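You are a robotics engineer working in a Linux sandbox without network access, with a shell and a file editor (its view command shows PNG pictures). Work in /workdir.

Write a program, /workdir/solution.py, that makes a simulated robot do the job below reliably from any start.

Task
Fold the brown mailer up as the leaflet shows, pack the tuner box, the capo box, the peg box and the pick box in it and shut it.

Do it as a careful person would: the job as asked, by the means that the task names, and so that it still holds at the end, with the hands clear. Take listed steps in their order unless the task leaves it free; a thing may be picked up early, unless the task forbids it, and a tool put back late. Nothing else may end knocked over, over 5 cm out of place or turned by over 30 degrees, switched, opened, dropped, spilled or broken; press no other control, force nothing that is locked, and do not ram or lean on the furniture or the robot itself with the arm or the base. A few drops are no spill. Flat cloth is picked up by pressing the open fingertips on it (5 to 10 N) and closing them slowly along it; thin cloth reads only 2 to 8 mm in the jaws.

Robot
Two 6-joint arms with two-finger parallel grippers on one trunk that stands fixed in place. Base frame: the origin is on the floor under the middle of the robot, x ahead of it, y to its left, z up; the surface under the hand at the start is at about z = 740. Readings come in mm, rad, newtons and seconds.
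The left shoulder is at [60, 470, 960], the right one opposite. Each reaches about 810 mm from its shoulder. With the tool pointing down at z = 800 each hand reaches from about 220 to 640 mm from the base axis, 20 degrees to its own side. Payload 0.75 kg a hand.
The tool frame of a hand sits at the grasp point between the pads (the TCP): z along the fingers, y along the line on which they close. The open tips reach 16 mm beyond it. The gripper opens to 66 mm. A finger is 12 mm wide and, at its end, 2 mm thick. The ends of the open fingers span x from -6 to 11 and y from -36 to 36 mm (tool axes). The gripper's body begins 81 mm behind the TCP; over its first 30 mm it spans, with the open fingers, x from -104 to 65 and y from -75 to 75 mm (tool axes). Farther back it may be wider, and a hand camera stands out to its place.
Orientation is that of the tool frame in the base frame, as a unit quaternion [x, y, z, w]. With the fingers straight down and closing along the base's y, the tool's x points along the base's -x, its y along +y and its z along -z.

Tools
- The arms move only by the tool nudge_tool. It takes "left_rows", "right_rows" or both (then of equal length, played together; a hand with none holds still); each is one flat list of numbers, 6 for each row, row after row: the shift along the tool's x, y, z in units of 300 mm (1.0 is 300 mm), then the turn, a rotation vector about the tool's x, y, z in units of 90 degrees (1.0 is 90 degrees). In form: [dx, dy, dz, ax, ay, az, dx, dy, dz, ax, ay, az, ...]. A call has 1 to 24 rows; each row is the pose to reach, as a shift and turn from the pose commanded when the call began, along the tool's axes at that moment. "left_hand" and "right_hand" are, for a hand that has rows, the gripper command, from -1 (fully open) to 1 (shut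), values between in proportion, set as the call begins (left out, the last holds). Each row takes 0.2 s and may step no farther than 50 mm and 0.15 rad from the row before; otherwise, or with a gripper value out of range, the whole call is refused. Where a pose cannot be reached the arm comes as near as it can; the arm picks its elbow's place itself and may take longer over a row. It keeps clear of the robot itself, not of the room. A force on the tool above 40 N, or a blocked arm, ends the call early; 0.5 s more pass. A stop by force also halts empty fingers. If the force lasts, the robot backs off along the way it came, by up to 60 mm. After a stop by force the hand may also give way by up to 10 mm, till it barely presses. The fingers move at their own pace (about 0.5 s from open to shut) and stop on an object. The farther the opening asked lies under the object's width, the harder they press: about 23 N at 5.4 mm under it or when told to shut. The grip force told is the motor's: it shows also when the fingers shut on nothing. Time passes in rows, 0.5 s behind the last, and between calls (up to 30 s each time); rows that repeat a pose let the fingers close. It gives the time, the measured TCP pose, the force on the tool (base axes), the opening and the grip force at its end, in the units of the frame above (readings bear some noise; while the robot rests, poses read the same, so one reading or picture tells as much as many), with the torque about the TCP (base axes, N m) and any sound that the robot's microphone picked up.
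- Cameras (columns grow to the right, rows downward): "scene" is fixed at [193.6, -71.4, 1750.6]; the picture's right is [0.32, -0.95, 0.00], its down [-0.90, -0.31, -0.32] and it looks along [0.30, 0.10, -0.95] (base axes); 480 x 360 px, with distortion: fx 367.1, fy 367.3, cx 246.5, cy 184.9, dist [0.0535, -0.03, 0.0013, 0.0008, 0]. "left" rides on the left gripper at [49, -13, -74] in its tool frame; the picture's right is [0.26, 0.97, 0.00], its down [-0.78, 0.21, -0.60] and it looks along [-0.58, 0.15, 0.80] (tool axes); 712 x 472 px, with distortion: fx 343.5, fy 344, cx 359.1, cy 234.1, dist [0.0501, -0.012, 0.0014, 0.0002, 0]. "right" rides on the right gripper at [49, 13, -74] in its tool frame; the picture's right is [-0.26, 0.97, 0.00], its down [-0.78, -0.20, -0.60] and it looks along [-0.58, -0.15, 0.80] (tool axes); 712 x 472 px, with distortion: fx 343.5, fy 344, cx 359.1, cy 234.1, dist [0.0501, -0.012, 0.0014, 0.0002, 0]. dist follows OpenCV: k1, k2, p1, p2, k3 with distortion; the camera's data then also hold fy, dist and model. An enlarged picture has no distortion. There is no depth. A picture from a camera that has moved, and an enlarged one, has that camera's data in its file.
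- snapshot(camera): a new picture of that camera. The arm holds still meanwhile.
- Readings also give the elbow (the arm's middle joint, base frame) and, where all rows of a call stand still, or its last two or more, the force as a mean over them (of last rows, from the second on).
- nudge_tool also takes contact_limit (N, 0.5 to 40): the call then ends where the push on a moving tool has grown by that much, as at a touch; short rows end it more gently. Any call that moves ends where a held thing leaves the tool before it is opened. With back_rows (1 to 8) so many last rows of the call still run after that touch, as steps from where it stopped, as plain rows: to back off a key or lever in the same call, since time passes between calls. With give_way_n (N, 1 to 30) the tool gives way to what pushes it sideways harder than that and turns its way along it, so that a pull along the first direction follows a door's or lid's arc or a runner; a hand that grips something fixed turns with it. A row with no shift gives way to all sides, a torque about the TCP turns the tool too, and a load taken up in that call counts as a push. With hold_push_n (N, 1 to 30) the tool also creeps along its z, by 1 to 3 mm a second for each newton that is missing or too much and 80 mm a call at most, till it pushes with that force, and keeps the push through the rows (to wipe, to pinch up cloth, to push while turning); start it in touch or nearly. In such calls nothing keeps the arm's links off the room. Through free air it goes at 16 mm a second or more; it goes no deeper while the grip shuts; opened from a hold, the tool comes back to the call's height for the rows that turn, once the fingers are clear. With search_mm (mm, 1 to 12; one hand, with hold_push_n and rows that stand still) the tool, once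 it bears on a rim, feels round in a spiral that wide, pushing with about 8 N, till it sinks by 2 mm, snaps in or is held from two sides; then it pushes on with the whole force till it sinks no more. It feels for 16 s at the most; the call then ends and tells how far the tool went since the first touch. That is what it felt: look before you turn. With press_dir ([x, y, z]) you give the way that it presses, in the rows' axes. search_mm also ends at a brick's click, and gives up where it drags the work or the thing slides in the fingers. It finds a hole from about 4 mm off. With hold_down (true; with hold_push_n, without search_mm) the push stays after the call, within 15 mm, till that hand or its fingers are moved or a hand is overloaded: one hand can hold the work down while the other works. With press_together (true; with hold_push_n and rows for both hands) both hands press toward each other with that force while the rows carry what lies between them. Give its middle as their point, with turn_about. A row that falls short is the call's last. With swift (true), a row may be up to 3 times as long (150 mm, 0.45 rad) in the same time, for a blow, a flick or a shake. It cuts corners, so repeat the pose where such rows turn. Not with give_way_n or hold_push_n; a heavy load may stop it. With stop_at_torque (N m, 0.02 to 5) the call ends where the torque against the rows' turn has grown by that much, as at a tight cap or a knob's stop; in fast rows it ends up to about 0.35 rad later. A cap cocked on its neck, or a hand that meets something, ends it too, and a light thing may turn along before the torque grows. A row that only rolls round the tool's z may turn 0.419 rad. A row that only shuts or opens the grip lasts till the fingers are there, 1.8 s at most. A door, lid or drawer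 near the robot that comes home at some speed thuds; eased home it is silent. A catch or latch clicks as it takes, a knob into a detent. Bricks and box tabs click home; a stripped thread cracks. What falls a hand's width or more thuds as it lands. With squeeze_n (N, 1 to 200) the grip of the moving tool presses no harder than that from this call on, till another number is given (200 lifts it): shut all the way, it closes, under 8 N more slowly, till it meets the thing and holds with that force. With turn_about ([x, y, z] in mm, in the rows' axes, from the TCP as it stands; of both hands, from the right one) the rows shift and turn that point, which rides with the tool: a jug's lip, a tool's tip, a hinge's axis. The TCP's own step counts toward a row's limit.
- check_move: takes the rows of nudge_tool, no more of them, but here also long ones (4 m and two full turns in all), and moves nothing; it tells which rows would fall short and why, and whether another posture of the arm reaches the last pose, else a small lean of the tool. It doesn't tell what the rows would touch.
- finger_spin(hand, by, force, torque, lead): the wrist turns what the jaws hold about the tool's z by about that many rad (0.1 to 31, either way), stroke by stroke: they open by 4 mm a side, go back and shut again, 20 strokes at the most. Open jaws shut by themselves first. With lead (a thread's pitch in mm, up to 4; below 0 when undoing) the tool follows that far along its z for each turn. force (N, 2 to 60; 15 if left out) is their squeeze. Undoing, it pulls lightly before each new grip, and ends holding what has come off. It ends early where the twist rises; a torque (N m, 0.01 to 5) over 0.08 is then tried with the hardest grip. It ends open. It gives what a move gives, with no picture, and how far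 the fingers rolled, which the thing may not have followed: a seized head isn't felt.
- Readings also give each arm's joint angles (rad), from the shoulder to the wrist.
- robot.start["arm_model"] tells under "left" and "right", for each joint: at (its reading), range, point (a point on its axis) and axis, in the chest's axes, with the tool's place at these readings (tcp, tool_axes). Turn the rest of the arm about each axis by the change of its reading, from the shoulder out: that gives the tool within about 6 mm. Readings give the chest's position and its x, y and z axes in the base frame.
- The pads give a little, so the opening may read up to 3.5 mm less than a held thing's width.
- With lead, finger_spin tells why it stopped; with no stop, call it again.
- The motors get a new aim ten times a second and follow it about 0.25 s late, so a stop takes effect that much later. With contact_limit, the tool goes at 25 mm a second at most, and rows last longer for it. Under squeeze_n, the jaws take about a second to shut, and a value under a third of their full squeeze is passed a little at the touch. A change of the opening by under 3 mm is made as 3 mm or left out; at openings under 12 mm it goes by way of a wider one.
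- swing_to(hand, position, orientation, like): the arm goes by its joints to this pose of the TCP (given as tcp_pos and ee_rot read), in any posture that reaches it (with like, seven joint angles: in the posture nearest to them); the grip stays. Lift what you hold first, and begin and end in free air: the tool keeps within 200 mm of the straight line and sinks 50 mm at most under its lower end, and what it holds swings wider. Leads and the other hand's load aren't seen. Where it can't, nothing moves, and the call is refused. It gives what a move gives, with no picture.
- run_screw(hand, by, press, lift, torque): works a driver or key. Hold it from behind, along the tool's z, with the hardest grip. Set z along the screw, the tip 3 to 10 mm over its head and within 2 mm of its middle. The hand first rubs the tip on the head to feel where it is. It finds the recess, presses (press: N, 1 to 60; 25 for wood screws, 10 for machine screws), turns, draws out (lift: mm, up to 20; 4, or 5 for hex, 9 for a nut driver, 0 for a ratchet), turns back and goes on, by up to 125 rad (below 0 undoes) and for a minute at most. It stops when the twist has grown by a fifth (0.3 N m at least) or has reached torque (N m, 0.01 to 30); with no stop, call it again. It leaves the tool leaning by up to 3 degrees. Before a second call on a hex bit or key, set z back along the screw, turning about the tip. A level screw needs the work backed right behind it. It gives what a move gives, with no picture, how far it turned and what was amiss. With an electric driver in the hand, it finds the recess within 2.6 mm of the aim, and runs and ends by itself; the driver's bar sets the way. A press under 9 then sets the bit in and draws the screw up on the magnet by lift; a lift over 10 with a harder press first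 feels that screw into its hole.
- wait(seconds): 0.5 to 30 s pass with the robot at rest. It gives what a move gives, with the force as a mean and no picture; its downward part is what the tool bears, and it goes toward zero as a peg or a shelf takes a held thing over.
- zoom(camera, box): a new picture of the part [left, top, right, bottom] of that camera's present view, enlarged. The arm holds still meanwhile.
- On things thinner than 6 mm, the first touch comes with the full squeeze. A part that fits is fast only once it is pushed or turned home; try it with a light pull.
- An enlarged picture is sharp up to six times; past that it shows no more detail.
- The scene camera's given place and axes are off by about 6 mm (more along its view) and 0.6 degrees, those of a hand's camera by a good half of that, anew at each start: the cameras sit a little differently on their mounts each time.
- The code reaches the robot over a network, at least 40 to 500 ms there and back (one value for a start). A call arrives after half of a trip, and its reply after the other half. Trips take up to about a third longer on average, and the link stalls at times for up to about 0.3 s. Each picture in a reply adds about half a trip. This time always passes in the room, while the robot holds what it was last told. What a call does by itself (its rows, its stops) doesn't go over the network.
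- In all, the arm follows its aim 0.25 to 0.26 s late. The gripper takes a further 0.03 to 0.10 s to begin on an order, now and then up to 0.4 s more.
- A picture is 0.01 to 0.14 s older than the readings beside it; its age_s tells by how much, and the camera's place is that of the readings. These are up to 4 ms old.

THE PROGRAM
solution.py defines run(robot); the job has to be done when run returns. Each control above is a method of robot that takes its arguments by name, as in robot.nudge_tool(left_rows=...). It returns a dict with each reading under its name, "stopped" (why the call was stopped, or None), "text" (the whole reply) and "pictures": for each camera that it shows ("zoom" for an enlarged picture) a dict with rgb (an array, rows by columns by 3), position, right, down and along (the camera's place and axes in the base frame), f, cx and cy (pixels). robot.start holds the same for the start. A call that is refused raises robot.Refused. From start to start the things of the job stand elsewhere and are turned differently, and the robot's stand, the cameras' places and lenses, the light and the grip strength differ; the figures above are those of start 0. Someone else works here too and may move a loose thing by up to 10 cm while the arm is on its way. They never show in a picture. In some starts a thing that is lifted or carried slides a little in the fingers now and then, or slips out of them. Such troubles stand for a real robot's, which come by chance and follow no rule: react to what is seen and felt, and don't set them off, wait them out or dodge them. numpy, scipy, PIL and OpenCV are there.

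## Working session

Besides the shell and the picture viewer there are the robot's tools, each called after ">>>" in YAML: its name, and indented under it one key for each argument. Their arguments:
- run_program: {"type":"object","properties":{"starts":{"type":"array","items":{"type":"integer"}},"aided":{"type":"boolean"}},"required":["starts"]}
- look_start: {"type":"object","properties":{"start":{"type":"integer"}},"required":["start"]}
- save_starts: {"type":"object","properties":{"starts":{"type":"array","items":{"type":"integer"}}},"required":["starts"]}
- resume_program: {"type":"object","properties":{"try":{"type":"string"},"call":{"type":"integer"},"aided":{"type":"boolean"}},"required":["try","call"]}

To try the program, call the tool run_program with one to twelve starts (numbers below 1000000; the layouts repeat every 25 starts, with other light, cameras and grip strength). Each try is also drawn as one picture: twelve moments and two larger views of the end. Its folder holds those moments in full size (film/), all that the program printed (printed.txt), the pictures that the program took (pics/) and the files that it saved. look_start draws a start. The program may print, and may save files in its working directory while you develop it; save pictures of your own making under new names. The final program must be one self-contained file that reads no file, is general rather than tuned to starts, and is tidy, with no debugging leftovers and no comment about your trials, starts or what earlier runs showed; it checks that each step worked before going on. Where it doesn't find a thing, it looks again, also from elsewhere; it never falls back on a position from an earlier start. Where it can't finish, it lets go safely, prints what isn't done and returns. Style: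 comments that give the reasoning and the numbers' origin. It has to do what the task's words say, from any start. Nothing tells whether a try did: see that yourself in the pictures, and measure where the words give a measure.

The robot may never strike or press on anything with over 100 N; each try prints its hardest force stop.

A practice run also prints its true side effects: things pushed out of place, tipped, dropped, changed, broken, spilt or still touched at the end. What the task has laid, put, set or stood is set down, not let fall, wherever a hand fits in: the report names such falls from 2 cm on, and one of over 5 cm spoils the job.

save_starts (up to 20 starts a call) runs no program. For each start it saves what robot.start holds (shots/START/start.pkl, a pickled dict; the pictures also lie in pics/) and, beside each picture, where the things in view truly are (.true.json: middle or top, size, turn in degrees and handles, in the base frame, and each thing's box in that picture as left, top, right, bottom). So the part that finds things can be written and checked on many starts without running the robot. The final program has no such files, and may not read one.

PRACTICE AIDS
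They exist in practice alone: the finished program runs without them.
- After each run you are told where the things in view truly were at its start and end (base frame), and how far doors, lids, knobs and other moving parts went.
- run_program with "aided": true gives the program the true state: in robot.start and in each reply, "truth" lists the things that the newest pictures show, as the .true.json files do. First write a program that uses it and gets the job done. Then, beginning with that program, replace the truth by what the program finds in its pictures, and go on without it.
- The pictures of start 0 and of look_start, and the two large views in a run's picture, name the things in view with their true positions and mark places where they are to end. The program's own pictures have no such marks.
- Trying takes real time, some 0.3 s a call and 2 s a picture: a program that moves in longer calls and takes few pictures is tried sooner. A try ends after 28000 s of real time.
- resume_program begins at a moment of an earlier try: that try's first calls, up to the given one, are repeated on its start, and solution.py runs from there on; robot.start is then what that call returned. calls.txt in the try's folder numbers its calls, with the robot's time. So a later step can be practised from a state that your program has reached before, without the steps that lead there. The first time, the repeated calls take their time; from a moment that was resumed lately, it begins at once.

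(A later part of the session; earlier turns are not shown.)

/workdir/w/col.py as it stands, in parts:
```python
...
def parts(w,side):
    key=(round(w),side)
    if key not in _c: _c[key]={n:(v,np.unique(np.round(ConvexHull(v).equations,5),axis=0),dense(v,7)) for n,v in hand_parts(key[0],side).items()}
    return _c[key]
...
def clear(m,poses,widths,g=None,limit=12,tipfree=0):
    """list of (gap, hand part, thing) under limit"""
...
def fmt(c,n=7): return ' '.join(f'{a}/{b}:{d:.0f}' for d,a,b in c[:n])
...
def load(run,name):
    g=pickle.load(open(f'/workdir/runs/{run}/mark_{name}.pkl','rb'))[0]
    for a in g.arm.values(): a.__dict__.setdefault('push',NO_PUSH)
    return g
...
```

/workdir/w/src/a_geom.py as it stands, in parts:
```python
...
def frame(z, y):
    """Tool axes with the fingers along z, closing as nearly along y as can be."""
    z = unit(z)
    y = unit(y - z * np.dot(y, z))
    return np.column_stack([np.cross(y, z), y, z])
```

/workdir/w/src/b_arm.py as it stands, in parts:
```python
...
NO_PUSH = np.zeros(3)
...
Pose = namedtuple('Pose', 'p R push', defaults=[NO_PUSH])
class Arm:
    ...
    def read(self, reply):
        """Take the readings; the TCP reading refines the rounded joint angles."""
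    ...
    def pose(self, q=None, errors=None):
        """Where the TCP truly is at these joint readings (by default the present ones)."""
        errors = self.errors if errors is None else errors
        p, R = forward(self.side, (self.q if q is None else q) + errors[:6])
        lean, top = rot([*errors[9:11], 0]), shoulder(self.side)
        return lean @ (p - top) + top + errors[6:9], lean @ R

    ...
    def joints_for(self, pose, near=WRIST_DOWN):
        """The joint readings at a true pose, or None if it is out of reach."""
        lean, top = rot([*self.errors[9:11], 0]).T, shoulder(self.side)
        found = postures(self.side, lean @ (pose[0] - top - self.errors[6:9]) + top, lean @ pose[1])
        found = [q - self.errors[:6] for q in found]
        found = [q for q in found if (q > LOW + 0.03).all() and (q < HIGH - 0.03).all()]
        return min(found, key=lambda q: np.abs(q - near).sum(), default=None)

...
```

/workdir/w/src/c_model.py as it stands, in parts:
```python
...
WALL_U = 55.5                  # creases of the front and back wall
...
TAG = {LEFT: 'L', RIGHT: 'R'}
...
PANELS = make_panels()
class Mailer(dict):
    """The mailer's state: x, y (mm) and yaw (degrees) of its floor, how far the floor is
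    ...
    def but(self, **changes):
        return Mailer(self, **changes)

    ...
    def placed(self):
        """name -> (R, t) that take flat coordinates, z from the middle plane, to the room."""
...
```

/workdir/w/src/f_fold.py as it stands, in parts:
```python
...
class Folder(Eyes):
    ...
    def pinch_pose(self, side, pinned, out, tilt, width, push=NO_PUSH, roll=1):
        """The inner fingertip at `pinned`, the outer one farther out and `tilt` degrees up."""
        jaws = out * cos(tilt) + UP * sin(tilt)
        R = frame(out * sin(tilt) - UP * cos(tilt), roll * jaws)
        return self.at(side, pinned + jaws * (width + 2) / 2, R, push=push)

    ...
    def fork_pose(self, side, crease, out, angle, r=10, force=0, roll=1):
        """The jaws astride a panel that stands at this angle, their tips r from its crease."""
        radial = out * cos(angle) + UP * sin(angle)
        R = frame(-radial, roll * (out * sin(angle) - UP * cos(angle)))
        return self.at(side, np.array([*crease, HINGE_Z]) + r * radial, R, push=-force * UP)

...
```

```bash
cd /workdir/w; cat src/e_look.py src/f_fold.py
```

```text
from d_see import *
# --------------------------------------------------------------------------
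# Looking and calibrating.
# --------------------------------------------------------------------------
POSE = ('x', 'y', 'yaw')

# Views of the flat blank for calibration, as for the left hand: lean of the
# fingers toward the robot and toward the other side (as slopes), roll (rad),
# the camera's distance, and how far left of the middle it looks. They differ
# in every joint and span the postures in which the hands then work.
CALIBRATION_VIEWS = ((0, 0.35, 0, 330, 60), (-0.1, 0.5, 1.5, 280, 30), (0, 1.2, 1.5, 260, 90),
                     (0, 1.4, 0, 260, 90), (0.3, 1.0, 0.4, 260, 20), (-0.5, 0.9, -1.3, 260, 60),
                     (0.3, 0.3, -1.2, 280, 110), (-0.6, 0.1, 2.4, 260, 110))


def find_blank(sight):
    """The flat blank anywhere within reach, by matching its shape on a map of the table."""
    cell, reach = 4.0, 75                       # mm; cells from the middle to the farthest corner
    xs, ys = np.arange(-100, 900, cell), np.arange(-600, 600, cell)
    ground = np.stack([*np.meshgrid(xs, ys, indexing='ij'), np.full((len(xs), len(ys)), TABLE)], -1)
    brown = sample(sight.brown, project(sight.camera, ground), np.nan)
    brown = np.nan_to_num(np.clip(brown / 0.2, 0, 1) * 2 - 1).astype(np.float32)
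    best = -np.inf, None
    for yaw in range(-180, 180, 4):
        shape = np.zeros((2 * reach + 1,) * 2, np.uint8)
        for _, _, _, outline in PANELS.values():
            corners = np.array(outline) @ rot_z(np.radians(yaw))[:2, :2].T / cell + reach
            cv2.fillPoly(shape, [np.round(corners[:, ::-1]).astype(np.int32)], 1)
        # Only a band each side of the outline counts, so the wooden floor gains nothing.
        brush = np.ones((7, 7), np.uint8)
        pattern = 2.0 * shape - cv2.erode(shape, brush) - cv2.dilate(shape, brush)
        score = cv2.matchTemplate(brown, pattern.astype(np.float32), cv2.TM_CCORR)
        i, j = np.unravel_index(score.argmax(), score.shape)
        if score[i, j] > best[0]:
            best = score[i, j], Mailer(x=xs[i + reach], y=ys[j + reach], yaw=float(yaw))
    return refine([sight], best[1], dict(x=10, y=10, yaw=5))


class Eyes(Arms):
    """The arms with their cameras and what is known of the mailer."""

    def __init__(self, robot):
        super().__init__(robot)
        self.scene = dict(robot.start['pictures']['scene'])
        self.scene_error = np.zeros(6)
        self.mailer = None

    def overview(self):
        return Sight(shifted(self.robot.snapshot(camera='scene')['pictures']['scene'], self.scene_error))

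    def close_view(self, points):
        """An enlarged scene picture that just holds these points."""
        pixels = project(shifted(self.scene, self.scene_error), points)
        size = np.array(self.scene['rgb'].shape[1::-1], float)
        middle = (pixels.max(0) + pixels.min(0)) / 2
        half = size / 2 * np.clip(((np.ptp(pixels, axis=0) + 12) / size).max(), 1 / 6, 1)
        middle = np.clip(middle, half, size - half)
        box = [int(round(v)) for v in (*(middle - half), *(middle + half))]
        return Sight(shifted(self.robot.zoom(camera='scene', box=box)['pictures']['zoom'], self.scene_error))

    def mailer_view(self, mailer=None, names=PANELS):
        placed = (mailer or self.mailer).placed()
        return self.close_view([placed[n][0] @ [*p, 0] + placed[n][1] for n in names for p in PANELS[n][3]])

    def hand_view(self, side):
        arm = self.arm[side]
        return Sight(arm.camera(self.robot.snapshot(camera=arm.name)['pictures'][arm.name]))

    def look_for_blank(self):
        """Find the flat blank with the scene camera. Returns the close view too."""
        for _ in range(3):
            rough = find_blank(self.overview())
            sight = self.mailer_view(rough)
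            located = locate_camera(sight, rough)
            if located:
                return refine([sight], rough, dict(x=10, y=10, yaw=5)), sight
            self.park()
        raise Trouble('the flat mailer was not found')

    def calibration_views(self, side, blank):
        arm, views = self.arm[side], []
        for back, across, roll, distance, v in CALIBRATION_VIEWS:
            R = frame([-back, -side * across, -1], [0, 1, 0]) @ rot_z(side * roll)
            eye = blank.point([20, 0, 0]) + [0, side * v, 0] - distance * R @ unit([-0.35, 0, 0.93])
            eye[0] = max(eye[0], 270)           # off the robot's deck
            p = eye - R @ arm.mount[0]
            p[2] = max(p[2], TABLE + 100)
            while (q := arm.joints_for((p, R))) is None or q[2] < 0.6:
                p += [-3, 10 * side, 0]         # back toward the shoulder till the elbow is bent
                if abs(p[1]) > 400:
                    break
            else:
                self.swing({side: (p, R)})
                sight = self.hand_view(side)
                located = locate_camera(sight, blank)
                if located:
                    # Edge noise of half a pixel, plus what the arm model can't explain.
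                    spread = np.linalg.inv(located[1]) / 4 + np.diag([0.3] * 3 + [0.001] * 3) ** 2
                    views.append((arm, arm.q.copy(), located[0], np.linalg.cholesky(np.linalg.inv(spread)).T))
        self.park(side)
        return views

    def calibrate(self):
        """Use the flat blank as a target to find the errors of both arms and all cameras."""
        n = len(ERROR_SPREAD)
        spread = np.r_[ERROR_SPREAD, ERROR_SPREAD, 12, 12, 0.02]
        for _ in range(4):
            blank, sight = self.look_for_blank()
            views = {side: self.calibration_views(side, blank) for side in HAND}
            after, _ = self.look_for_blank()
            if max(abs(after[k] - blank[k]) for k in POSE) > 1 or min(map(len, views.values())) < 5:
                continue                        # it was moved meanwhile, or badly seen
            middle = blank.point([0, 0, 0])

            def corrected(camera, x):
                """A camera located against the blank, when the blank truly lies x[-3:] farther."""
                lever = camera['position'] - middle
                return shifted(camera, np.r_[rot_z(x[-1]) @ lever - lever + [x[-3], x[-2], 0], 0, 0, x[-1]])

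            def misses(x):
                out = [x / spread]
                for arm, q, located, weight in views[LEFT] + views[RIGHT]:
                    model = arm.camera({}, q, x[:n] if arm.side == LEFT else x[n:2 * n])
                    seen = corrected(located, x)
                    out.append(weight @ np.r_[model['position'] - seen['position'],
                                              rotvec(view_axes(model) @ view_axes(seen).T)])
                return np.concatenate(out)

            fit = least_squares(misses, 0 * spread, x_scale=spread, loss='soft_l1', f_scale=3, max_nfev=12)
            if np.median(np.abs(fit.fun[len(spread):])) > 2:
                continue
            x = fit.x
            self.arm[LEFT].errors, self.arm[RIGHT].errors = x[:n], x[n:2 * n]
            seen, told = corrected(locate_camera(sight, blank)[0], x), sight.camera
            self.scene_error = np.r_[seen['position'] - told['position'], rotvec(view_axes(seen) @ view_axes(told).T)]
            self.mailer = blank.but(x=blank['x'] + x[-3], y=blank['y'] + x[-2], yaw=blank['yaw'] + np.degrees(x[-1]))
            return
        raise Trouble('the arms could not be calibrated on the flat mailer')


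from e_look import *
# --------------------------------------------------------------------------
# Folding. Poses are given in the mailer's axes as for the left hand.
# --------------------------------------------------------------------------
U, V = np.array([1.0, 0, 0]), np.array([0, 1.0, 0])
OPEN, SHUT = 66.0, 0.0
TIP = np.array([2.5, 0, 16])           # the shut fingertips, in the tool's axes
SLIDING = 0.5                          # friction of card on the table
WORK = dict(x=342.0, y=0.0, yaw=0.0)


def finger(width, which=1):
    """The inner edge of one fingertip, in the tool's axes."""
    return TIP + [0, which * width / 2, 0]


def leaning(out, back=0.0, jaws=V):
    """Fingers down, the wrist leaning `out` degrees to the hand's side and `back` toward the robot."""
    return frame([sin(back) / cos(back), -sin(out) / cos(out), -1], jaws)


class Folder(Eyes):

    def at(self, side, uvz, R, tip=TIP, push=NO_PUSH):
        return self.mailer.tcp(side, uvz, R, tip, np.asarray(push, float))

    def slide(self, goal):
        """Drag the mailer with a fingertip each side; they grip it better than the table does."""
        R, press = leaning(30), 4.0
        self.swing({s: self.at(s, (0, 65, 70), R) for s in HAND}, jaws={s: SHUT for s in HAND})
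        self.move({s: [self.at(s, (0, 65, z), R, push=-f * UP) for z, f in ((10, 0), (CARD, 0), (CARD, press))] for s in HAND})
        start, ways = self.mailer, {s: [] for s in HAND}
        for t in np.linspace(0, 1, 6):
            self.mailer = start.but(**{k: start[k] + t * (goal[k] - start[k]) for k in POSE})
            for s in HAND:
                ways[s].append(self.at(s, (0, 65, CARD), R, push=-press * UP))
        for s, way in ways.items():
            steps = np.diff([pose.p for pose in way], axis=0)
            ways[s] = [Pose(p, R, push + SLIDING * press * step / (np.linalg.norm(step) + 0.1))
                       for (p, R, push), step in zip(way, [steps[0], *steps])]
        self.move(ways, step=8)
        R = leaning(30)
        self.move({s: [self.at(s, (0, 65, z), R) for z in (CARD, 10, 70)] for s in HAND})

    def track(self, **spread):
        sight = self.mailer_view()
        self.mailer = refine([sight], self.mailer, dict(dict(x=5, y=5, yaw=3), **spread), (12, 8, 5, 3, 3))
        return sight

    def note(self, side, tag='', tip=TIP):
        pass

    def hold(self, side, u, v, out=45, force=7):
        """Pin the mailer down with shut fingertips."""
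        R = leaning(out)
        self.swing({side: self.at(side, (u, v, 50), R)}, jaws={side: SHUT})
        self.move({side: [self.at(side, (u, v, z), R, push=-f * UP) for z, f in ((10, 0), (CARD + 1, 0), (CARD + 1, force))]})

    def lift_off(self, side, by=50):
        p, R, _ = self.arm[side].aim()
        self.move({side: [(p, R), (p + 12 * UP, R), (p + by * UP, R)]})

    def tip_at(self, side, tip=TIP):
        """Where a tool point is, in the mailer's axes as for the left hand."""
        p, R = self.arm[side].pose()
        return self.mailer.local(p + R @ (tip * [1, side, 1])) * [1, side, 1]

    def pinch_pose(self, side, pinned, out, tilt, width, push=NO_PUSH, roll=1):
        """The inner fingertip at `pinned`, the outer one farther out and `tilt` degrees up."""
        jaws = out * cos(tilt) + UP * sin(tilt)
        R = frame(out * sin(tilt) - UP * cos(tilt), roll * jaws)
        return self.at(side, pinned + jaws * (width + 2) / 2, R, push=push)

    def raise_panel(self, side, crease, out, r, angle=0, roll=1, stages=5):
        """Work a panel up until it stands between the shut jaws of one hand."""
        arm, pinned, level = self.arm[side], np.array([*crease, CARD]) - 5 * out, -2.5
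        press = -13 * UP

        def tilt(first, last, width, push, **options):
            steps = np.linspace(first, last, 2 + int(abs(last - first) / 8))[1:]
            self.move({side: [self.pinch_pose(side, pinned, out, t, width, push, roll) for t in steps]}, **options)

        width = min(OPEN, r * cos(angle) + 9)
        above, near, on, pressed = (self.pinch_pose(side, pinned + z * UP, out, level, width, push, roll)
                                    for z, push in ((70, NO_PUSH), (9, NO_PUSH), (0, NO_PUSH), (0, press)))
        self.swing({side: above}, jaws={side: width})
        self.move({side: [near, on, pressed]}, step=8)
        self.note(side, 'down')
        for _ in range(stages):
            self.grip({side: r - 12 if angle < 8 else SHUT}, squeeze_n=8.5 if angle < 28 else 14)
            self.grip({side: r - 12 if angle < 8 else SHUT})
            self.note(side, 'pinched')
            width = arm.width
            if width < 35:
                break
            if width > r - 6:
                pinned = pinned + out * ((self.tip_at(side) - pinned) @ out - width / 2 - 1)
            tilt(level, 54, width, press - 3 * out, turn=0.05)
            self.note(side, 'up')
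            if arm.width < (r - 14 if angle < 8 else 1):
                return False
            width = arm.width
            tilt(54, 25, width, press)
            tilt(25, level, min(width + 8, OPEN), press, jaws={side: min(width + 8, OPEN)})
            self.note(side, 'level')
            angle += 18
        else:
            return True
        self.move({side: [self.pinch_pose(side, pinned, out, level, CARD, press, roll)]}, squeeze_n=200, step=3)
        self.note(side, 'shut')
        return True

    def fork_pose(self, side, crease, out, angle, r=10, force=0, roll=1):
        """The jaws astride a panel that stands at this angle, their tips r from its crease."""
        radial = out * cos(angle) + UP * sin(angle)
        R = frame(-radial, roll * (out * sin(angle) - UP * cos(angle)))
        return self.at(side, np.array([*crease, HINGE_Z]) + r * radial, R, push=-force * UP)

    def side_grip(self, side, angle, r=85, v=68, push=NO_PUSH, mailer=None, slant=20):
        """The jaws astride the lid's side edge, r from the back crease, with lid and wall at this angle."""
        radial, normal = U * cos(angle) + UP * sin(angle), UP * cos(angle) - U * sin(angle)
        R = frame(-V * cos(slant) - radial * sin(slant), normal)
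        return (mailer or self.mailer).tcp(side, np.array([WALL_U, v, HINGE_Z]) + r * radial, R, TIP, push)
```

```bash
cd /workdir/w; cat dv.py col.py
```

```text
"""development harness"""
import sys,os,pickle,time
sys.path.insert(0,'/workdir/w/src')
import glob,importlib
_last=sorted(os.path.basename(f)[:-3] for f in glob.glob('/workdir/w/src/?_*.py'))[-1]
globals().update({k:v for k,v in vars(importlib.import_module(_last)).items() if not k.startswith('__')})
np.set_printoptions(precision=1,suppress=True,linewidth=200)
SH={'front wall':'front','back wall':'back','lid':'lid','tuck flap':'flap','lid flap':'flap'}
for s,t in (('left','L'),('right','R')):
    SH.update({s+' outer wall':'outer'+t,s+' wall top':'top'+t,s+' inner wall':'inner'+t,s+' front ear':'frontear'+t,s+' back ear':'backear'+t,s+' lid wing':'wing'+t})
def angles(T): return {SH.get(t['name'][13:],t['name'][13:]):t['now'] for t in T or [] if 'now' in t}
def true_pose(T):
    m=[t for t in T or [] if t['name']=='brown mailer']
    if not m: return None
    m=m[0]; yaw=(m['yaw']+180)%180-90
    return dict(x=m['centre'][0],y=m['centre'][1],yaw=yaw,z=m['centre'][2],tilt=m['tilt'])
def tell(T):
    p=true_pose(T)
    return ' '.join(f'{k}={v:.0f}' for k,v in sorted(angles(T).items()) if abs(v)>0.9)+(f" @{p['x']:.0f},{p['y']:.0f},{p['yaw']:.0f}"+(f" z{p['z']:.0f} tilt{p['tilt']}" if p['tilt'] or p['z']>742 else '') if p else '')
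class Spy:
    """wraps the robot: counts calls, keeps the last truth"""
    def __init__(s,r,n=0): s.r=r; s.start=r.start; s.Refused=r.Refused; s.n=n; s.truth=r.start.get('truth'); s.t=r.start.get('t',0); s.known={}; s.log=[]
    def __getattr__(s,k):
        if k.startswith('__'): raise AttributeError(k)
        f=getattr(s.r,k)
        def call(**kw):
            r=f(**kw); s.n+=1; s.t=r.get('t',s.t)
            if r.get('truth'): s.truth=r['truth']; s.known.update(angles(s.truth))
            if r.get('stopped'): print('  !! call',s.n,'STOP',r['stopped'])
            odd=[l for l in r["text"].split("\n") if not l.startswith(("stops so far","stopped in",'t:','left_','right_','chest','scene','zoom','left:','right:','left joints','right joints'))]
            if odd and k not in('snapshot','zoom'): print('  !! call',s.n,' | '.join(odd)[:200])
            return r
        return call
def show(g,side,m,tag='',tip=(2.5,0,16.)):
    a=g.arm[side]; p,R=a.pose(); P,S,_=a.aim(); tip=np.array(tip)*[1,side,1]; A=m.axes()
    print(f"{g.robot.n:3d} {tag} {a.name[0]} tip",m.local(p+R@tip),'lag',A.T@(P+S@tip-p-R@tip),'F',np.round(A.T@a.force),'w',a.width,'sq',getattr(a,'squeeze',0),tell(g.robot.truth))
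def mark(g,name,**extra):
    """remember the program state so that a later try can resume here"""
    r=g.robot; g.robot=None
    pickle.dump((g,r.n,r.known,extra),open(f'mark_{name}.pkl','wb')); g.robot=r; print(f'== mark {name} call {r.n}')
def resumed(robot,run,name):
    g,n,known,extra=pickle.load(open(f'/workdir/runs/{run}/mark_{name}.pkl','rb')); g.robot=Spy(robot,n); g.robot.known=known
    for a in g.arm.values(): a.__dict__.setdefault('push',NO_PUSH)
    return g,extra
def drawn(sight,m,scale=1,wire=False):
    im=cv2.resize(sight.camera['rgb'],None,fx=scale,fy=scale,interpolation=cv2.INTER_CUBIC)[:,:,::-1].copy()
    b=Border(m,sight.camera); px,f,v=b.match(sight,3); good=f&(np.linalg.norm(px-b.pixels,axis=1)<1.5)
    for p,g_,v_ in zip(b.pixels,good,v):
        if abs(p).max()<5000: cv2.circle(im,tuple(int(x) for x in ((p+.5)*scale-.5)*8),8,(0,255,0) if g_ else (0,0,255) if v_ else (255,128,0),-1,cv2.LINE_AA,3)
    return im
def sheet(ims,cols,name='/workdir/w/a.png'):
    H=max(i.shape[0] for i in ims);W=max(i.shape[1] for i in ims); o=[]
    for i in ims: z=np.zeros((H,W,3),np.uint8); z[:i.shape[0],:i.shape[1]]=i; o.append(z)
    while len(o)%cols: o.append(np.zeros((H,W,3),np.uint8))
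    cv2.imwrite(name,np.vstack([np.hstack(o[r:r+cols]) for r in range(0,len(o),cols)]))
def arr(c): return dict(c,**{k:np.array(c[k],float) for k in('position','right','down','along')})
def st(m): return ' '.join(f'{k}={v:.1f}' if k in POSE else f'{k}={v:.0f}' for k,v in m.items() if k in POSE or abs(v)>1)
def seen(g,tag='',**spread):
    s=g.track(**spread); print(f'{g.robot.n:3d} {tag} SEEN',st(g.mailer),'agree %d %.2f'%agreement([s],g.mailer),'| TRUE',tell(g.robot.truth)); return s
def keep(g,name,s=None,m=None):
    s=s or g.mailer_view(); pickle.dump((s.camera,m or g.mailer,g.robot.truth),open(f'pic_{name}.pkl','wb')); return s
def verbose(): Folder.note=lambda g,side,tag='',tip=TIP: show(g,side,g.mailer,tag,tip)
verbose()

SHOTS=[]
def tipshot(g,side,tip=TIP,half=60,cam=None,tag=''):
    a=g.arm[side]; p,R=a.pose(); c=g.arm[cam or side]
    camera=c.camera(g.robot.r.start['pictures'].get(c.name) or g.hand_view(c.side).camera)
    x,y=project(camera,p+R@(tip*[1,side,1]))
    im=g.robot.zoom(camera=c.name,box=[int(x-half),int(y-half*.66),int(x+half),int(y+half*.66)])['pictures']['zoom']['rgb']
    im=cv2.resize((255*(im/255.)**.7).astype(np.uint8)[:,:,::-1],(480,318),interpolation=cv2.INTER_AREA)
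    cv2.putText(im,f'{g.robot.n} {tag}',(3,14),0,0.5,(0,0,255),1); SHOTS.append(im); sheet(SHOTS,3)

def watch(g,side,eye,target,roll=0):
    """put a hand's camera at eye (mailer axes), looking at target"""
    a=g.arm[side]; E=g.mailer.point(eye); T=g.mailer.point(target); al=unit(T-E); r=unit(np.cross(al,UP)); view=np.column_stack([r,np.cross(al,r),al])@rot_z(roll)
    R=view@a.mount[1].T; return Pose(E-R@a.mount[0],R)
def peek(g,side,at,half=60,tag=''):
    c=g.arm[side]; S=g.robot.r.start['pictures']
    if c.name not in S: S[c.name]=g.hand_view(side).camera
    x,y=project(c.camera(S[c.name]),g.mailer.point(at))
    im=g.robot.zoom(camera=c.name,box=[int(x-half),int(y-half*.66),int(x+half),int(y+half*.66)])['pictures']['zoom']['rgb']
    im=cv2.resize((255*(im/255.)**.7).astype(np.uint8)[:,:,::-1],(480,318),interpolation=cv2.INTER_AREA)
    cv2.putText(im,f'{g.robot.n} {tag}',(3,14),0,0.5,(0,0,255),1); SHOTS.append(im); sheet(SHOTS,3)
"""dev only: clearances between hands, card, table and deck"""
from dv import *
from scipy.spatial import ConvexHull
import itertools
def box(x,y,z): return np.array(list(itertools.product(x,y,z)),float)
def hand_parts(w,side=1):
    P={}
    for s,n in ((1,'f+'),(-1,'f-')):
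        pts=[]
        for back,yi,yo,x0,x1 in ((0,0,2.5,-4,9),(55,4.8,28,-22,27),(72,6.3,32,-28,32),(90,8,34,-28,32)):
            pts+=[(x,s*(w/2+y),16-back) for x in (x0,x1) for y in (yi,yo)]
        P[n]=np.array(pts)
    P['bar']=box((-24,24),(-77,77),(-106,-76))
    P['cam']=box((20,66),(-13*side-16,-13*side+16),(-100,-66))
    P['dummy']=np.vstack([box((-104,-55),(-24,24),(-150,-95)),box((-25,),(-24,24),(-160,-120))])
    P['motor']=box((-32,32),(-38,38),(-225,-106))
    return P
def dense(v,step=5):
    h=ConvexHull(v); out=[]
    for a,b,c in v[h.simplices]:
        n=int(max(np.linalg.norm(a-b),np.linalg.norm(a-c),np.linalg.norm(b-c))/step)+1
        i,j=np.mgrid[:n+1,:n+1].reshape(2,-1); k=i+j<=n
        out.append(a+np.outer(i[k]/n,b-a)+np.outer(j[k]/n,c-a))
    return np.unique(np.round(np.vstack(out),1),axis=0)
_c={}
def parts(w,side):
    key=(round(w),side)
    if key not in _c: _c[key]={n:(v,np.unique(np.round(ConvexHull(v).equations,5),axis=0),dense(v,7)) for n,v in hand_parts(key[0],side).items()}
    return _c[key]
def panel_points():
    out={}
    for n,(_,_,_,o) in PANELS.items():
        o=np.array(o,np.float32); lo,hi=o.min(0),o.max(0)
        G=[p for p in np.mgrid[lo[0]:hi[0]:4.,lo[1]:hi[1]:4.].reshape(2,-1).T if cv2.pointPolygonTest(o,tuple(map(float,p)),False)>0]
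        for a,b in zip(o,np.roll(o,-1,0)): G+=list(np.linspace(a,b,int(np.linalg.norm(a-b)/2)+2))
        G=np.array(G); out[n]=np.c_[G,np.zeros(len(G))]
    return out
PP=panel_points()
def sdf(eq,pts): return (pts@eq[:,:3].T+eq[:,3]).max(1)
def clear(m,poses,widths,g=None,limit=12,tipfree=0):
    """list of (gap, hand part, thing) under limit"""
    out=[]; pl=m.placed() if m is not None else {}
    for side,pose in poses.items():
        p,R=pose[:2]; t=TAG[side]
        for n,(v,eq,d) in parts(widths[side],side).items():
            W=d@R.T+p; far=d[:,2]<16-tipfree
            for pn,(Rp,tp) in pl.items():
                loc=(PP[pn]@Rp.T+tp-p)@R
                if tipfree and n[0]=='f': loc=loc[loc[:,2]<16-tipfree]
                if len(loc): out.append((sdf(eq,loc).min()-1.5,t+n,pn))
            out.append((W[far,2].min()-TABLE,t+n,'table'))
            out.append((np.maximum(W[:,0]-176,W[:,2]-834).min(),t+n,'deck'))
            if side==LEFT and RIGHT in poses:
                p2,R2=poses[RIGHT][:2]
                for n2,(v2,eq2,d2) in parts(widths[RIGHT],RIGHT).items(): out.append((sdf(eq2,(W-p2)@R2).min(),t+n,'R'+n2))
        if g is not None:
            q=g.arm[side].joints_for(pose)
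            if q is None: out.append((-99,t,'REACH'))
            elif abs(q[4])<0.3: out.append((0,t,'wrist-singular'))
            elif q[2]<0.45: out.append((0,t,'stretched'))
    return sorted(o for o in out if o[0]<limit)
def fmt(c,n=7): return ' '.join(f'{a}/{b}:{d:.0f}' for d,a,b in c[:n])
def faces(m,poses,widths):
    F=[]
    for pn,(R,t) in m.placed().items():
        o=np.array(PANELS[pn][3]); F.append((np.c_[o,np.zeros(len(o))]@R.T+t,(90,140,190)))
    for side,pose in poses.items():
        p,R=pose[:2]
        for n,(v,eq,d) in parts(widths[side],side).items():
            W=v@R.T+p
            for s in ConvexHull(v).simplices: F.append((W[s],(200,120,90) if side==LEFT else (110,190,110)))
    F.append((np.array([[176,-300,834],[176,300,834],[120,300,834],[120,-300,834.]]),(120,120,120)))
    return F
def render(m,poses,widths,az=-60,el=30,scale=.9,size=(420,340),tag=''):
    d=-np.array([cos(el)*cos(az),cos(el)*sin(az),sin(el)]); r=unit(np.cross(d,UP)); dn=np.cross(d,r); c=m.point([20,0,70])
    W,H=size; im=np.full((H,W,3),235,np.uint8); zb=np.full((H,W),1e9); yy,xx=np.mgrid[:H,:W]
    for P,col in faces(m,poses,widths):
        q=np.c_[(P-c)@r*scale+W/2,(P-c)@dn*scale+H/2,(P-c)@d]
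        n=np.sum(np.cross(q,np.roll(q,-1,0)),0)
        if abs(n[2])<1e-3: continue
        k=np.zeros((H,W),np.uint8); cv2.fillPoly(k,[np.round(q[:,:2]*8).astype(np.int32)],1,8,3)
        e=np.zeros((H,W),np.uint8)
        if len(P)>3: cv2.polylines(e,[np.round(q[:,:2]*8).astype(np.int32)],True,1,1,8,3)
        z=np.clip(q[0,2]-(n[0]*(xx-q[0,0])+n[1]*(yy-q[0,1]))/n[2],q[:,2].min(),q[:,2].max()); k=((k|e)>0)&(z<zb)
        N=unit(np.sum(np.cross(P,np.roll(P,-1,0)),0)); sh=.55+.45*abs(N@unit([.3,.5,.8]))
        im[k]=np.array(col)*sh; im[k&(e>0)]=30; zb[k]=z[k]
    cv2.putText(im,tag,(3,14),0,.5,(0,0,255),1); return im
def wire(im,camera,pose,w,side,scale=1):
    p,R=pose[:2]
    for n,(v,eq,d) in parts(w,side).items():
        px=(project(camera,v@R.T+p)*scale).astype(np.int32); cv2.polylines(im,[cv2.convexHull(px)],True,(0,255,0),1)
    return im

class DryRobot:
    n=0; truth=None; known={}
def dry(g,limit=8,ignore=(),tipfree=14):
    """make g move without a robot, printing clearances"""
    g.robot=DryRobot(); g.ignore=set(ignore); g.frames=[]
    def play(self,paths,jaws=None,**o):
        for s,w in (jaws or {}).items(): self.arm[s].width=w
        n=max(map(len,paths.values())); worst={}; q4=9
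        for k in sorted(set(range(0,n,2))|{n-1}):
            for s,p in paths.items(): self.arm[s].q=self.arm[s].wanted=p[min(k,len(p)-1)][0]; self.arm[s].push=p[-1][1]
            for d,a,b in clear(self.mailer,{s:self.arm[s].pose() for s in HAND},{s:self.arm[s].width for s in HAND},None,limit,tipfree):
                if b not in self.ignore and d<worst.get((a,b),(99,))[0]: worst[a,b]=(d,k)
        jump=max(np.abs(np.diff([q for q,_ in p],axis=0)).max() if len(p)>1 else 0 for p in paths.values())
        q4=min(abs(q[4]) for p in paths.values() for q,_ in p); q2=min(q[2] for p in paths.values() for q,_ in p)
        w=sorted((d,k,a,b) for (a,b),(d,k) in worst.items())
        import inspect; f=[f for f in inspect.stack() if f.function not in('play','move','swing','grip','tilt','park')][0]
        print(f'{f.function}:{f.lineno} n={n}',' '.join(f'{a}/{b}:{d:.0f}@{k}' for d,k,a,b in w[:6]),('JUMP%.2f'%jump if jump>.25 else ''),('q4=%.2f'%q4 if q4<.3 else ''),('q2=%.2f'%q2 if q2<.55 else ''))
    Arms.play=play
    for a in g.arm.values(): a.in_step=True
    Folder.note=lambda g,side,tag='',tip=TIP: g.frames.append((tag,Mailer(g.mailer),{s:g.arm[s].pose() for s in HAND},{s:g.arm[s].width for s in HAND}))
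    return g
def load(run,name):
    g=pickle.load(open(f'/workdir/runs/{run}/mark_{name}.pkl','rb'))[0]
    for a in g.arm.values(): a.__dict__.setdefault('push',NO_PUSH)
    return g
def film(g,cols=3,pick=None,**k): sheet([render(m,p,w,tag=t,**k) for t,m,p,w in g.frames if not pick or t in pick],cols)
```

```bash
cd /workdir; ls runs/035_start1 runs/035_start1/film; cat runs/035_start1/printed.txt | cut -c1-220; ls w/*.png start0/pics; cat shots/1/pics/*scene.true.json | head -c 3500
```

```text
runs/035_start1:
calls.txt
film
film.png
mark_cal.pkl
mark_flat.pkl
mark_forked.pkl
mark_inner.pkl
pics
printed.txt
solution.py

runs/035_start1/film:
00_0s.png
01_19s.png
02_42s.png
03_62s.png
04_83s.png
05_96s.png
06_115s.png
07_140s.png
08_172s.png
09_210s.png
10_247s.png
11_309s.png
== mark cal call 46
 52  SEEN x=342.3 y=-1.9 yaw=-4.8 agree 334 0.96 | TRUE  @347,-3,-5
 58  SEEN x=343.1 y=0.9 yaw=-3.4 agree 334 0.96 | TRUE  @348,0,-4
 64  SEEN x=344.4 y=0.7 yaw=-2.9 agree 334 0.96 | TRUE  @349,0,-3
== mark flat call 64
 66 down l tip [ -1.8 185.8   1.8] lag [ 1.8 -1.2 -0.2] F [-2.  0. 19.] w 63.4 sq 0.0  @349,0,-3
 68 pinched l tip [ -1.9 183.3   2. ] lag [ 1.9  1.3 -0.5] F [-2.  1. 16.] w 56.5 sq 7.3  @349,1,-3
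 70 up l tip [ -1.2 169.8  25.4] lag [1.2 1.5 1.2] F [ 2.  5. 24.] w 54.1 sq 7.1 innerL=56 @351,-1,-2
 72 level l tip [ -1.1 188.6   2.1] lag [ 1.1 -1.3 -0.5] F [ 0.  0. 19.] w 63.7 sq 0.1 innerL=18 topL=-2 @351,-1,-3
True
 75  SEEN x=346.0 y=-0.0 yaw=-2.4 innerL=16 agree 334 0.97 | TRUE innerL=19 topL=-1 @351,-1,-3
 77 down r tip [  -1.1 -184.6    1.5] lag [ 1.1 -0.1  0. ] F [ 2.  3. 17.] w 63.4 sq 0.0  @351,-1,-3
 79 pinched r tip [  -1.3 -183.8    1.6] lag [ 1.3 -0.9 -0.1] F [-2. -0. 14.] w 57.1 sq 8.2  @351,-2,-3
 81 up r tip [  -0.9 -169.9   25. ] lag [ 0.9 -1.7  1.9] F [-0. -5. 25.] w 54.4 sq 7.4 innerR=57 @352,-2,-3
 83 level r tip [  -0.5 -188.7    1.8] lag [ 0.5  1.  -0.2] F [ 2.  3. 18.] w 65.5 sq 1.0 innerR=18 topR=-2 @352,0,-3
True
 86  SEEN x=347.6 y=1.3 yaw=-2.7 innerL=16 innerR=17 agree 333 0.97 | TRUE innerL=19 innerR=19 topL=-1 topR=-1 @352,0,-3
== mark inner call 86
 88 down l tip [-86.3  61.2   2. ] lag [ 2.1 -1.2 -0.5] F [-1.  1. 19.] w 64.1 sq 0.1 innerL=19 topL=-1 topR=-1 @352,0,-3
 90 pinched l tip [-84.4  61.3   2.1] lag [ 0.2 -1.3 -0.5] F [ 2. -1. 19.] w 57.7 sq 8.6 innerL=19 topL=-1 topR=-1 @352,0,-3
 92 up l tip [-70.   60.8  25.7] lag [-2.2 -0.8  1.4] F [-0. -6. 26.] w 55.6 sq 8.1 front=54 innerL=19 topL=-1 topR=-1 @353,-1,-4
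 94 level l tip [-87.2  61.2   2.2] lag [-1.2 -1.2 -0.6] F [ 1.  0. 19.] w 65.6 sq 0.1 front=22 innerL=20 topL=-1 topR=-1 @353,-1,-4
 96 pinched l tip [-86.   61.8   2.1] lag [-2.5 -1.8 -0.5] F [ 0.  2. 18.] w 49.4 sq 8.1 front=22 innerL=20 topL=-1 topR=-1 @348,0,-3
 98 up l tip [-70.5  60.7  22.4] lag [ 0.8 -0.7  1.4] F [-6. -2. 27.] w 45.2 sq 8.0 front=81 innerL=20 topL=-1 topR=-1 @349,-1,-3
100 level l tip [-85.6  60.5   2.2] lag [ 1.3 -0.5 -0.5] F [ 1. -2. 18.] w 57.4 sq 0.0 front=40 innerL=20 topL=-1 topR=-1 @350,-2,-3
102 pinched l tip [-72.8  63.9   3.3] lag [-11.5  -3.9  -1.6] F [ 6. -4. 16.] w 3.0 sq 13.2 front=80 innerL=20 topL=-1 @337,3,-2
103 shut l tip [-68.2  60.1   3.2] lag [11.1 -0.1 -0.3] F [-7.  5. 23.] w 2.2 sq 21.4 front=86 innerL=20 topL=-1 @340,-1,-3
104 fork l tip [-64.   60.4   4.8] lag [-0.8 -0.2 -0.2] F [-4.  1. 16.] w 2.4 sq 20.5 front=129 innerL=20 topL=-1 @342,-2,-4
== mark forked call 104
106 waited l tip [-62.7  60.5   5.2] lag [-2.  -0.3 -0.6] F [-1. -1. 14.] w 2.2 sq 21.0 front=130 innerL=20 @342,-2,-4
107 back l tip [-66.5  61.9   5.3] lag [-2.1 -1.8  0.9] F [ 2. -2.  1.] w 2.0 sq 21.3 front=85 innerL=20 @342,1,-3
108 open l tip [-68.8  61.8   5.7] lag [ 0.2 -1.7  0.5] F [-3.  4.  0.] w 20.0 sq 0.0 front=77 innerL=20 @342,1,-3
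111  SEEN x=338.3 y=2.2 yaw=-3.0 innerL=16 innerR=17 front=74 agree 325 0.96 | TRUE innerL=20 innerR=20 @343,1,-3
w/a.png
w/b.png
w/m0.png
w/m1.png
w/m2.png

start0/pics:
000_left.json
000_left.png
000_right.json
000_right.png
000_scene.json
000_scene.png
{"time_s": 0.0, "things": [{"name": "brown mailer", "centre": [323.0, -29.0, 741.0], "size": [186.0, 111.0, 3.0], "yaw": -101.0, "tilt": 0, "foot_top_z": [740.0, 743.0], "box": [224, 180, 302, 240]}, {"name": "tuner box", "centre": [378.0, 284.0, 750.0], "size": [58.0, 34.0, 20.0], "yaw": -118.0, "tilt": 0, "foot_top_z": [740.0, 760.0], "box": [155, 244, 165, 258]}, {"name": "brown mailer inside", "top": [327.0, -30.0, 743.0], "size": [142.0, 84.0], "yaw": -101.0}, {"name": "capo box", "centre": [513.0, 248.0, 749.0], "size": [52.0, 34.0, 18.0], "yaw": -106.0, "tilt": 0, "foot_top_z": [740.0, 758.0], "box": [131, 195, 144, 207]}, {"name": "peg box", "centre": [564.0, -276.0, 750.0], "size": [58.0, 34.0, 20.0], "yaw": -86.0, "tilt": 0, "foot_top_z": [740.0, 760.0], "box": [280, 93, 292, 108]}, {"name": "pick box", "centre": [352.0, -281.0, 749.0], "size": [52.0, 34.0, 18.0], "yaw": -80.0, "tilt": 0, "foot_top_z": [740.0, 758.0], "box": [323, 145, 345, 166]}, {"name": "brown mailer left inner wall", "centre": [360.0, 152.0, 741.0], "handles": [[364.0, 172.0, 741.0]], "moves": "turns", "axis": [0.98, -0.2, 0.0], "pivot": [354.0, 125.0, 741.0], "now": 0.0, "shut_open": [90.0, 0.0], "box": [185, 211, 215, 253]}, {"name": "brown mailer left wall top", "centre": [354.0, 122.0, 741.0], "moves": "turns", "axis": [0.98, -0.2, 0.0], "pivot": [353.0, 118.0, 741.0], "now": 0.0, "shut_open": [90.0, 0.0], "box": [204, 210, 218, 247]}, {"name": "brown mailer left outer wall", "centre": [347.0, 90.0, 741.0], "moves": "turns", "axis": [0.98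, -0.2, 0.0], "pivot": [342.0, 62.0, 741.0], "now": -0.0, "shut_open": [90.0, 0.0], "box": [204, 202, 237, 247]}, {"name": "brown mailer left back ear", "centre": [427.0, 66.0, 741.0], "handles": [[427.0, 86.0, 741.0]], "moves": "turns", "axis": [0.98, -0.2, 0.0], "pivot": [424.0, 42.0, 741.0], "now": 0.0, "shut_open": [90.0, 0.0], "box": [204, 184, 225, 206]}, {"name": "brown mailer left front ear", "centre": [265.0, 99.0, 741.0], "handles": [[272.0, 117.0, 741.0]], "moves": "turns", "axis": [0.98, -0.2, 0.0], "pivot": [258.0, 76.0, 741.0], "now": -0.0, "shut_open": [90.0, 0.0], "box": [222, 240, 246, 261]}, {"name": "brown mailer left lid wing", "centre": [508.0, 38.0, 741.0], "handles": [[523.0, 55.0, 741.0]], "moves": "turns", "axis": [0.98, -0.2, 0.0], "pivot": [501.0, 18.0, 741.0], "now": 0.0, "shut_open": [90.0, 0.0], "box": [196, 150, 221, 182]}, {"name": "brown mailer right outer wall", "centre": [299.0, -149.0, 741.0], "moves": "turns", "axis": [-0.98, 0.2, 0.0], "pivot": [305.0, -121.0, 741.0], "now": -0.0, "shut_open": [90.0, 0.0], "box": [288, 173, 322, 217]}, {"name": "brown mailer right wall top", "centre": [292.0, -180.0, 741.0], "moves": "turns", "axis": [-0.98, 0.2, 0.0], "pivot": [293.0, -176.0, 741.0], "now": 0.0, "shut_open": [90.0, 0.0], "box": [307, 173, 323, 209]}, {"name": "brown mailer right inner wall", "centre": [286.0, -211.0, 741.0], "handles": [[282.0, -230.0, 741.0]], "moves": "turns", "axis": [-0.98, 0.2, 0.0], "pivot": [292.0, -183.0, 741.0], "now": 0.0, "shut_open": [90.0, 0.0], "box": [309, 168, 341, 208]}, {"name": "brown mailer right back ear", "centre": [381.0, -158.0, 741.0], "handles": [[374.0, -175.0, 741.0]], "moves": "turns", "axis": [-0.98, 0.2, 0.0], "pivot": [388.0, -134.0, 741.0], "now": 0.0, "shut_open": [90.0, 0.0], "box":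 [280, 161, 303, 179]}]}
```

View /workdir/start0/pics/000_scene.png

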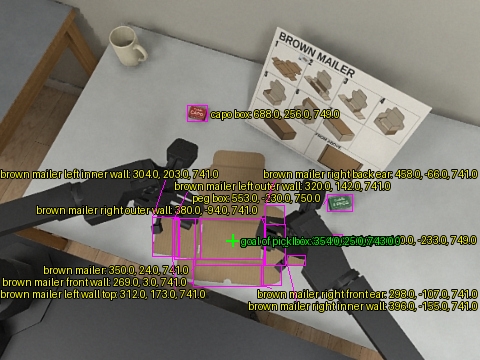

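```bash
cd /workdir/w
python - <<'E'
import re
s=open('src/c_model.py').read()
s=s.rstrip()+'''

    def riding(self, side, panel, uv, R, tip, push=NO_PUSH):
        """Like tcp, but the place and R are given on a panel of the flat blank and fold with it."""
        turn, shift = self.placed()[panel + TAG[side] * (panel not in PANELS)]
        flip = np.eye(3) if side == LEFT else MIRROR
        return Pose(turn @ flip @ (np.array([*uv, 0.0]) - R @ tip) + shift, turn @ flip @ R @ flip, push)


'''
open('src/c_model.py','w').write(s)
E
cat > t1.py <<'E'
from col import *
g=load('035_start1','flat')
for a in g.arm.values(): a.errors=a.errors*0
def fork(m,v=60): return m.riding(LEFT,'front',(-WALL_U-8,v),frame(U,-UP),TIP)
def grip(m,r,v,sl,roll): return m.riding(RIGHT,'lid',(WALL_U+r,v),frame(-V*cos(sl)-U*sin(sl),roll*UP),TIP)
m=Mailer(x=370,y=40,yaw=-25)
g.mailer=m; print(np.abs(fork(m.but(front=100)).R-g.fork_pose(LEFT,(-WALL_U,60),-U,100).R).max())
for roll in (1,-1):
  for r,v,sl in ((85,74,30),(75,74,30),(70,74,40),(85,74,15),(100,74,20)):
    print('roll',roll,r,v,sl)
    for st_,both,w in ((dict(tipped=25,front=72),1,60),(dict(front=100,back=60),1,3),(dict(front=85,back=105),1,3),(dict(front=77,back=125),0,3),(dict(front=77,back=141),0,3)):
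        k=m.but(**st_); P={RIGHT:grip(k,r,v,sl,roll)}
        if both: P[LEFT]=fork(k)
        c=[x for x in clear(k,P,{LEFT:3,RIGHT:w},g,10,10) if not(x[1][1]=='f' and x[2] in(('front',) if x[1][0]=='L' else ('lid','wingR')))]
        print('   ',list(st_.values()),fmt(c))
E
python t1.py
```

```text
2.220446049250313e-16
roll 1 85 74 30
    [25, 72] Rcam/wingR:5 Lf+/frontearL:6 Lf-/frontearL:6 Lf+/table:9
    [100, 60] Rcam/wingR:5 Lf+/frontearL:6 Lf-/frontearL:6
    [85, 105] Rcam/wingR:5 Lf+/frontearL:6 Lf-/frontearL:6 Lbar/lid:6 Lbar/wingL:6
    [77, 125] Rcam/wingR:5
    [77, 141] Rmotor/deck:-16 Rcam/wingR:5 Rf-/frontearR:6 Rbar/table:10
roll 1 75 74 30
    [25, 72] Rcam/wingR:-0 Lf+/frontearL:6 Lf-/frontearL:6 Lf+/table:9 Rbar/wingR:10
    [100, 60] Rcam/wingR:-0 Lf+/frontearL:6 Lf-/frontearL:6 Rbar/wingR:10
    [85, 105] Rcam/wingR:-0 Lf+/frontearL:6 Lf-/frontearL:6 Lbar/lid:6 Lbar/wingL:6 Rbar/wingR:10
    [77, 125] Rcam/wingR:-0 Rbar/wingR:10
    [77, 141] Rmotor/deck:-18 Rcam/wingR:-0 Rbar/table:3 Rf-/frontearR:5 Rdummy/table:7 Rdummy/innerR:8 Rbar/innerR:9
roll 1 70 74 40
    [25, 72] Rcam/wingR:-4 Rbar/wingR:3 Lf+/frontearL:6 Lf-/frontearL:6 Lf+/table:9
    [100, 60] Rcam/wingR:-5 Rbar/wingR:3 Lf+/frontearL:6 Lf-/frontearL:6
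    [85, 105] Rcam/wingR:-5 Rbar/wingR:3 Lf+/frontearL:6 Lf-/frontearL:6 Lbar/lid:6 Lbar/wingL:6
    [77, 125] Rcam/wingR:-4 Rbar/wingR:3
    [77, 141] Rmotor/deck:-9 Rcam/wingR:-4 Rbar/wingR:3 Rf-/frontearR:3 Rf-/front:9 Rbar/frontearR:10
roll 1 85 74 15
    [25, 72] Lf+/frontearL:6 Lf-/frontearL:6 Lf+/table:9
    [100, 60] Rdummy/table:-1 Lf+/frontearL:6 Lf-/frontearL:6 Rdummy/innerR:10
    [85, 105] Rdummy/innerR:2 Rdummy/table:6 Lf+/frontearL:6 Lf-/frontearL:6 Lbar/lid:6 Lbar/wingL:6
    [77, 125] Rdummy/innerR:-4 Rdummy/table:-3 Rmotor/deck:10
    [77, 141] Rmotor/deck:-19 Rdummy/table:-10 Rdummy/innerR:-7 Rbar/table:-6 Rbar/innerR:-1 Rf-/frontearR:7
roll 1 100 74 20
    [25, 72] Lf+/frontearL:6 Lf-/frontearL:6 Lf+/table:9
    [100, 60] Lf+/frontearL:6 Lf-/frontearL:6
    [85, 105] Lf+/frontearL:6 Lf-/frontearL:6 Lbar/lid:6 Lbar/wingL:6
    [77, 125] Rmotor/deck:9
    [77, 141] Rmotor/deck:-20 Rdummy/innerR:3 Rdummy/table:7 Rf-/frontearR:8 Rbar/table:9 Rbar/deck:10
roll -1 85 74 30
    [25, 72] Lf+/frontearL:6 Lf-/frontearL:6 Lf+/table:9
    [100, 60] Lf+/frontearL:6 Lf-/frontearL:6
    [85, 105] Lf+/frontearL:6 Lf-/frontearL:6 Lbar/lid:6 Lbar/wingL:6
    [77, 125] 
    [77, 141] Rmotor/deck:-14 Rf+/frontearR:6 Rdummy/deck:10
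roll -1 75 74 30
    [25, 72] Lf+/frontearL:6 Lf-/frontearL:6 Lf+/table:9 Rbar/wingR:10
    [100, 60] Lf+/frontearL:6 Lf-/frontearL:6 Rbar/wingR:10
    [85, 105] Lf+/frontearL:6 Lf-/frontearL:6 Lbar/lid:6 Lbar/wingL:6 Rbar/wingR:10
    [77, 125] Rbar/wingR:10
    [77, 141] Rmotor/deck:-17 Rf+/frontearR:5 Rbar/table:6 Rdummy/deck:9 Rcam/innerR:10 Rbar/wingR:10
roll -1 70 74 40
    [25, 72] Rbar/wingR:3 Lf+/frontearL:6 Lf-/frontearL:6 Lf+/table:9
    [100, 60] Rbar/wingR:3 Lf+/frontearL:6 Lf-/frontearL:6
    [85, 105] Rbar/wingR:3 Lf+/frontearL:6 Lf-/frontearL:6 Lbar/lid:6 Lbar/wingL:6
    [77, 125] Rbar/wingR:3
    [77, 141] Rmotor/deck:-9 Rbar/wingR:3 Rf+/frontearR:3 Rbar/frontearR:10 Rf+/front:10
roll -1 85 74 15
    [25, 72] Lf+/frontearL:6 Lf-/frontearL:6 Lf+/table:9
    [100, 60] Lf+/frontearL:6 Lf-/frontearL:6
    [85, 105] Lf+/frontearL:6 Lf-/frontearL:6 Lbar/lid:6 Lbar/wingL:6
    [77, 125] Rmotor/deck:9
    [77, 141] Rmotor/deck:-20 Rbar/table:-3 Rcam/innerR:2 Rbar/innerR:2 Rdummy/deck:6 Rcam/table:7 Rf+/frontearR:7
roll -1 100 74 20
    [25, 72] Lf+/frontearL:6 Lf-/frontearL:6 Lf+/table:9
    [100, 60] Lf+/frontearL:6 Lf-/frontearL:6
    [85, 105] Lf+/frontearL:6 Lf-/frontearL:6 Lbar/lid:6 Lbar/wingL:6
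    [77, 125] 
    [77, 141] Rmotor/deck:-21 Rdummy/deck:5 Rbar/deck:7 Rf+/frontearR:8
```

```bash
cd /workdir/w; cat > t1.py <<'E'
from col import *
g=load('035_start1','flat')
for a in g.arm.values(): a.errors=a.errors*0
def fork(m,v=60): return m.riding(LEFT,'front',(-WALL_U-8,v),frame(U,-UP),TIP)
def grip(m,r,v,sl,roll): return m.riding(RIGHT,'lid',(WALL_U+r,v),frame(-V*cos(sl)-U*sin(sl),roll*UP),TIP)
def deck(pose,w,side):
    p,R=pose[:2]; W=np.vstack([d for v,eq,d in parts(w,side).values()])@R.T+p
    return np.maximum(W[:,0]-176,W[:,2]-834).min()
def reach(side,pose):
    q=g.arm[side].joints_for(pose)
    return (-1,0) if q is None else (q[2],abs(q[4]))
res=[]
for x in range(350,411,10):
 for y in range(-20,81,20):
  for yaw in range(-30,11,10):
    m=Mailer(x=x,y=y,yaw=yaw); g.mailer=m; pin=np.array([-WALL_U+5,60,CARD])
    L=[(g.pinch_pose(LEFT,pin,-U,-2.5,66),66),(g.pinch_pose(LEFT,pin,-U,54,56),56),(fork(m.but(front=138)),3),(fork(m.but(tipped=25,front=72)),3)]
    Rr=[(grip(m.but(**s),82,72,25,-1),w) for s,w in ((dict(tipped=25),60),(dict(back=60),3),(dict(back=105),3),(dict(back=141),3))]
    rl=[reach(LEFT,p) for p,w in L]; rr=[reach(RIGHT,p) for p,w in Rr]
    dl=[deck(p,w,LEFT) for p,w in L]; dr=[deck(p,w,RIGHT) for p,w in Rr]
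    sc=min(min(a for a,b in rl+rr)/0.7,min(dl+dr)/20)
    res.append((sc,x,y,yaw,np.round([a for a,b in rl+rr],2),np.round([b for a,b in rl+rr],1),np.round(dl+dr)))
res.sort(key=lambda r:-r[0]); np.set_printoptions(precision=2)
for r in res[:10]: print('%.2f'%r[0],*r[1:])
E
python t1.py
```

```text
0.75 390 80 -10 [1.9  0.9  0.86 2.2  1.03 1.38 1.84 1.98] [0.7 2.  1.9 0.6 1.3 1.  0.6 0.9] [ 57. 139. 172.  15. 268. 224. 125.  33.]
0.48 380 60 -10 [1.86 0.85 0.81 2.14 1.16 1.48 1.93 2.07] [0.7 2.  1.9 0.6 1.3 1.  0.7 1. ] [ 47. 129. 162.  10. 258. 214. 115.  23.]
0.48 380 80 -10 [1.93 0.97 0.94 2.22 1.1  1.43 1.87 2.01] [0.7 1.9 1.8 0.6 1.3 1.  0.7 0.9] [ 47. 129. 162.  10. 258. 214. 115.  23.]
0.13 370 60 -10 [1.88 0.92 0.89 2.16 1.22 1.53 1.96 2.09] [0.7 1.9 1.8 0.6 1.3 1.  0.7 1. ] [ 37. 119. 152.   3. 248. 204. 105.  13.]
0.13 370 80 -10 [1.95 1.03 1.   2.23 1.16 1.47 1.9  2.03] [0.6 1.9 1.8 0.6 1.2 0.9 0.7 1. ] [ 37. 119. 152.   3. 248. 204. 105.  13.]
-0.37 360 40 -10 [1.83 0.87 0.83 2.1  1.33 1.63 2.05 2.18] [0.7 1.9 1.9 0.7 1.3 1.  0.7 1.1] [ 27. 109. 142.  -7. 238. 194.  95.   8.]
-0.37 360 60 -10 [1.91 0.99 0.96 2.17 1.28 1.57 1.99 2.12] [0.7 1.9 1.8 0.6 1.3 1.  0.7 1. ] [ 27. 109. 142.  -7. 238. 194.  95.   8.]
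-0.37 360 80 -10 [1.98 1.09 1.07 2.24 1.22 1.52 1.93 2.05] [0.6 1.8 1.8 0.6 1.2 0.9 0.7 1. ] [ 27. 109. 142.  -7. 238. 194.  95.   8.]
-0.39 370 80 -20 [1.96 0.88 0.84 2.31 1.51 1.72 2.   2.01] [0.6 2.  1.9 0.6 1.1 0.8 0.6 1. ] [ 51. 132. 163.  12. 215. 172.  68.  -8.]
-0.67 360 80 -20 [1.99 0.95 0.91 2.33 1.56 1.76 2.02 2.03] [0.6 2.  1.9 0.6 1.1 0.8 0.6 1. ] [ 41. 122. 153.   7. 205. 162.  59. -13.]
```

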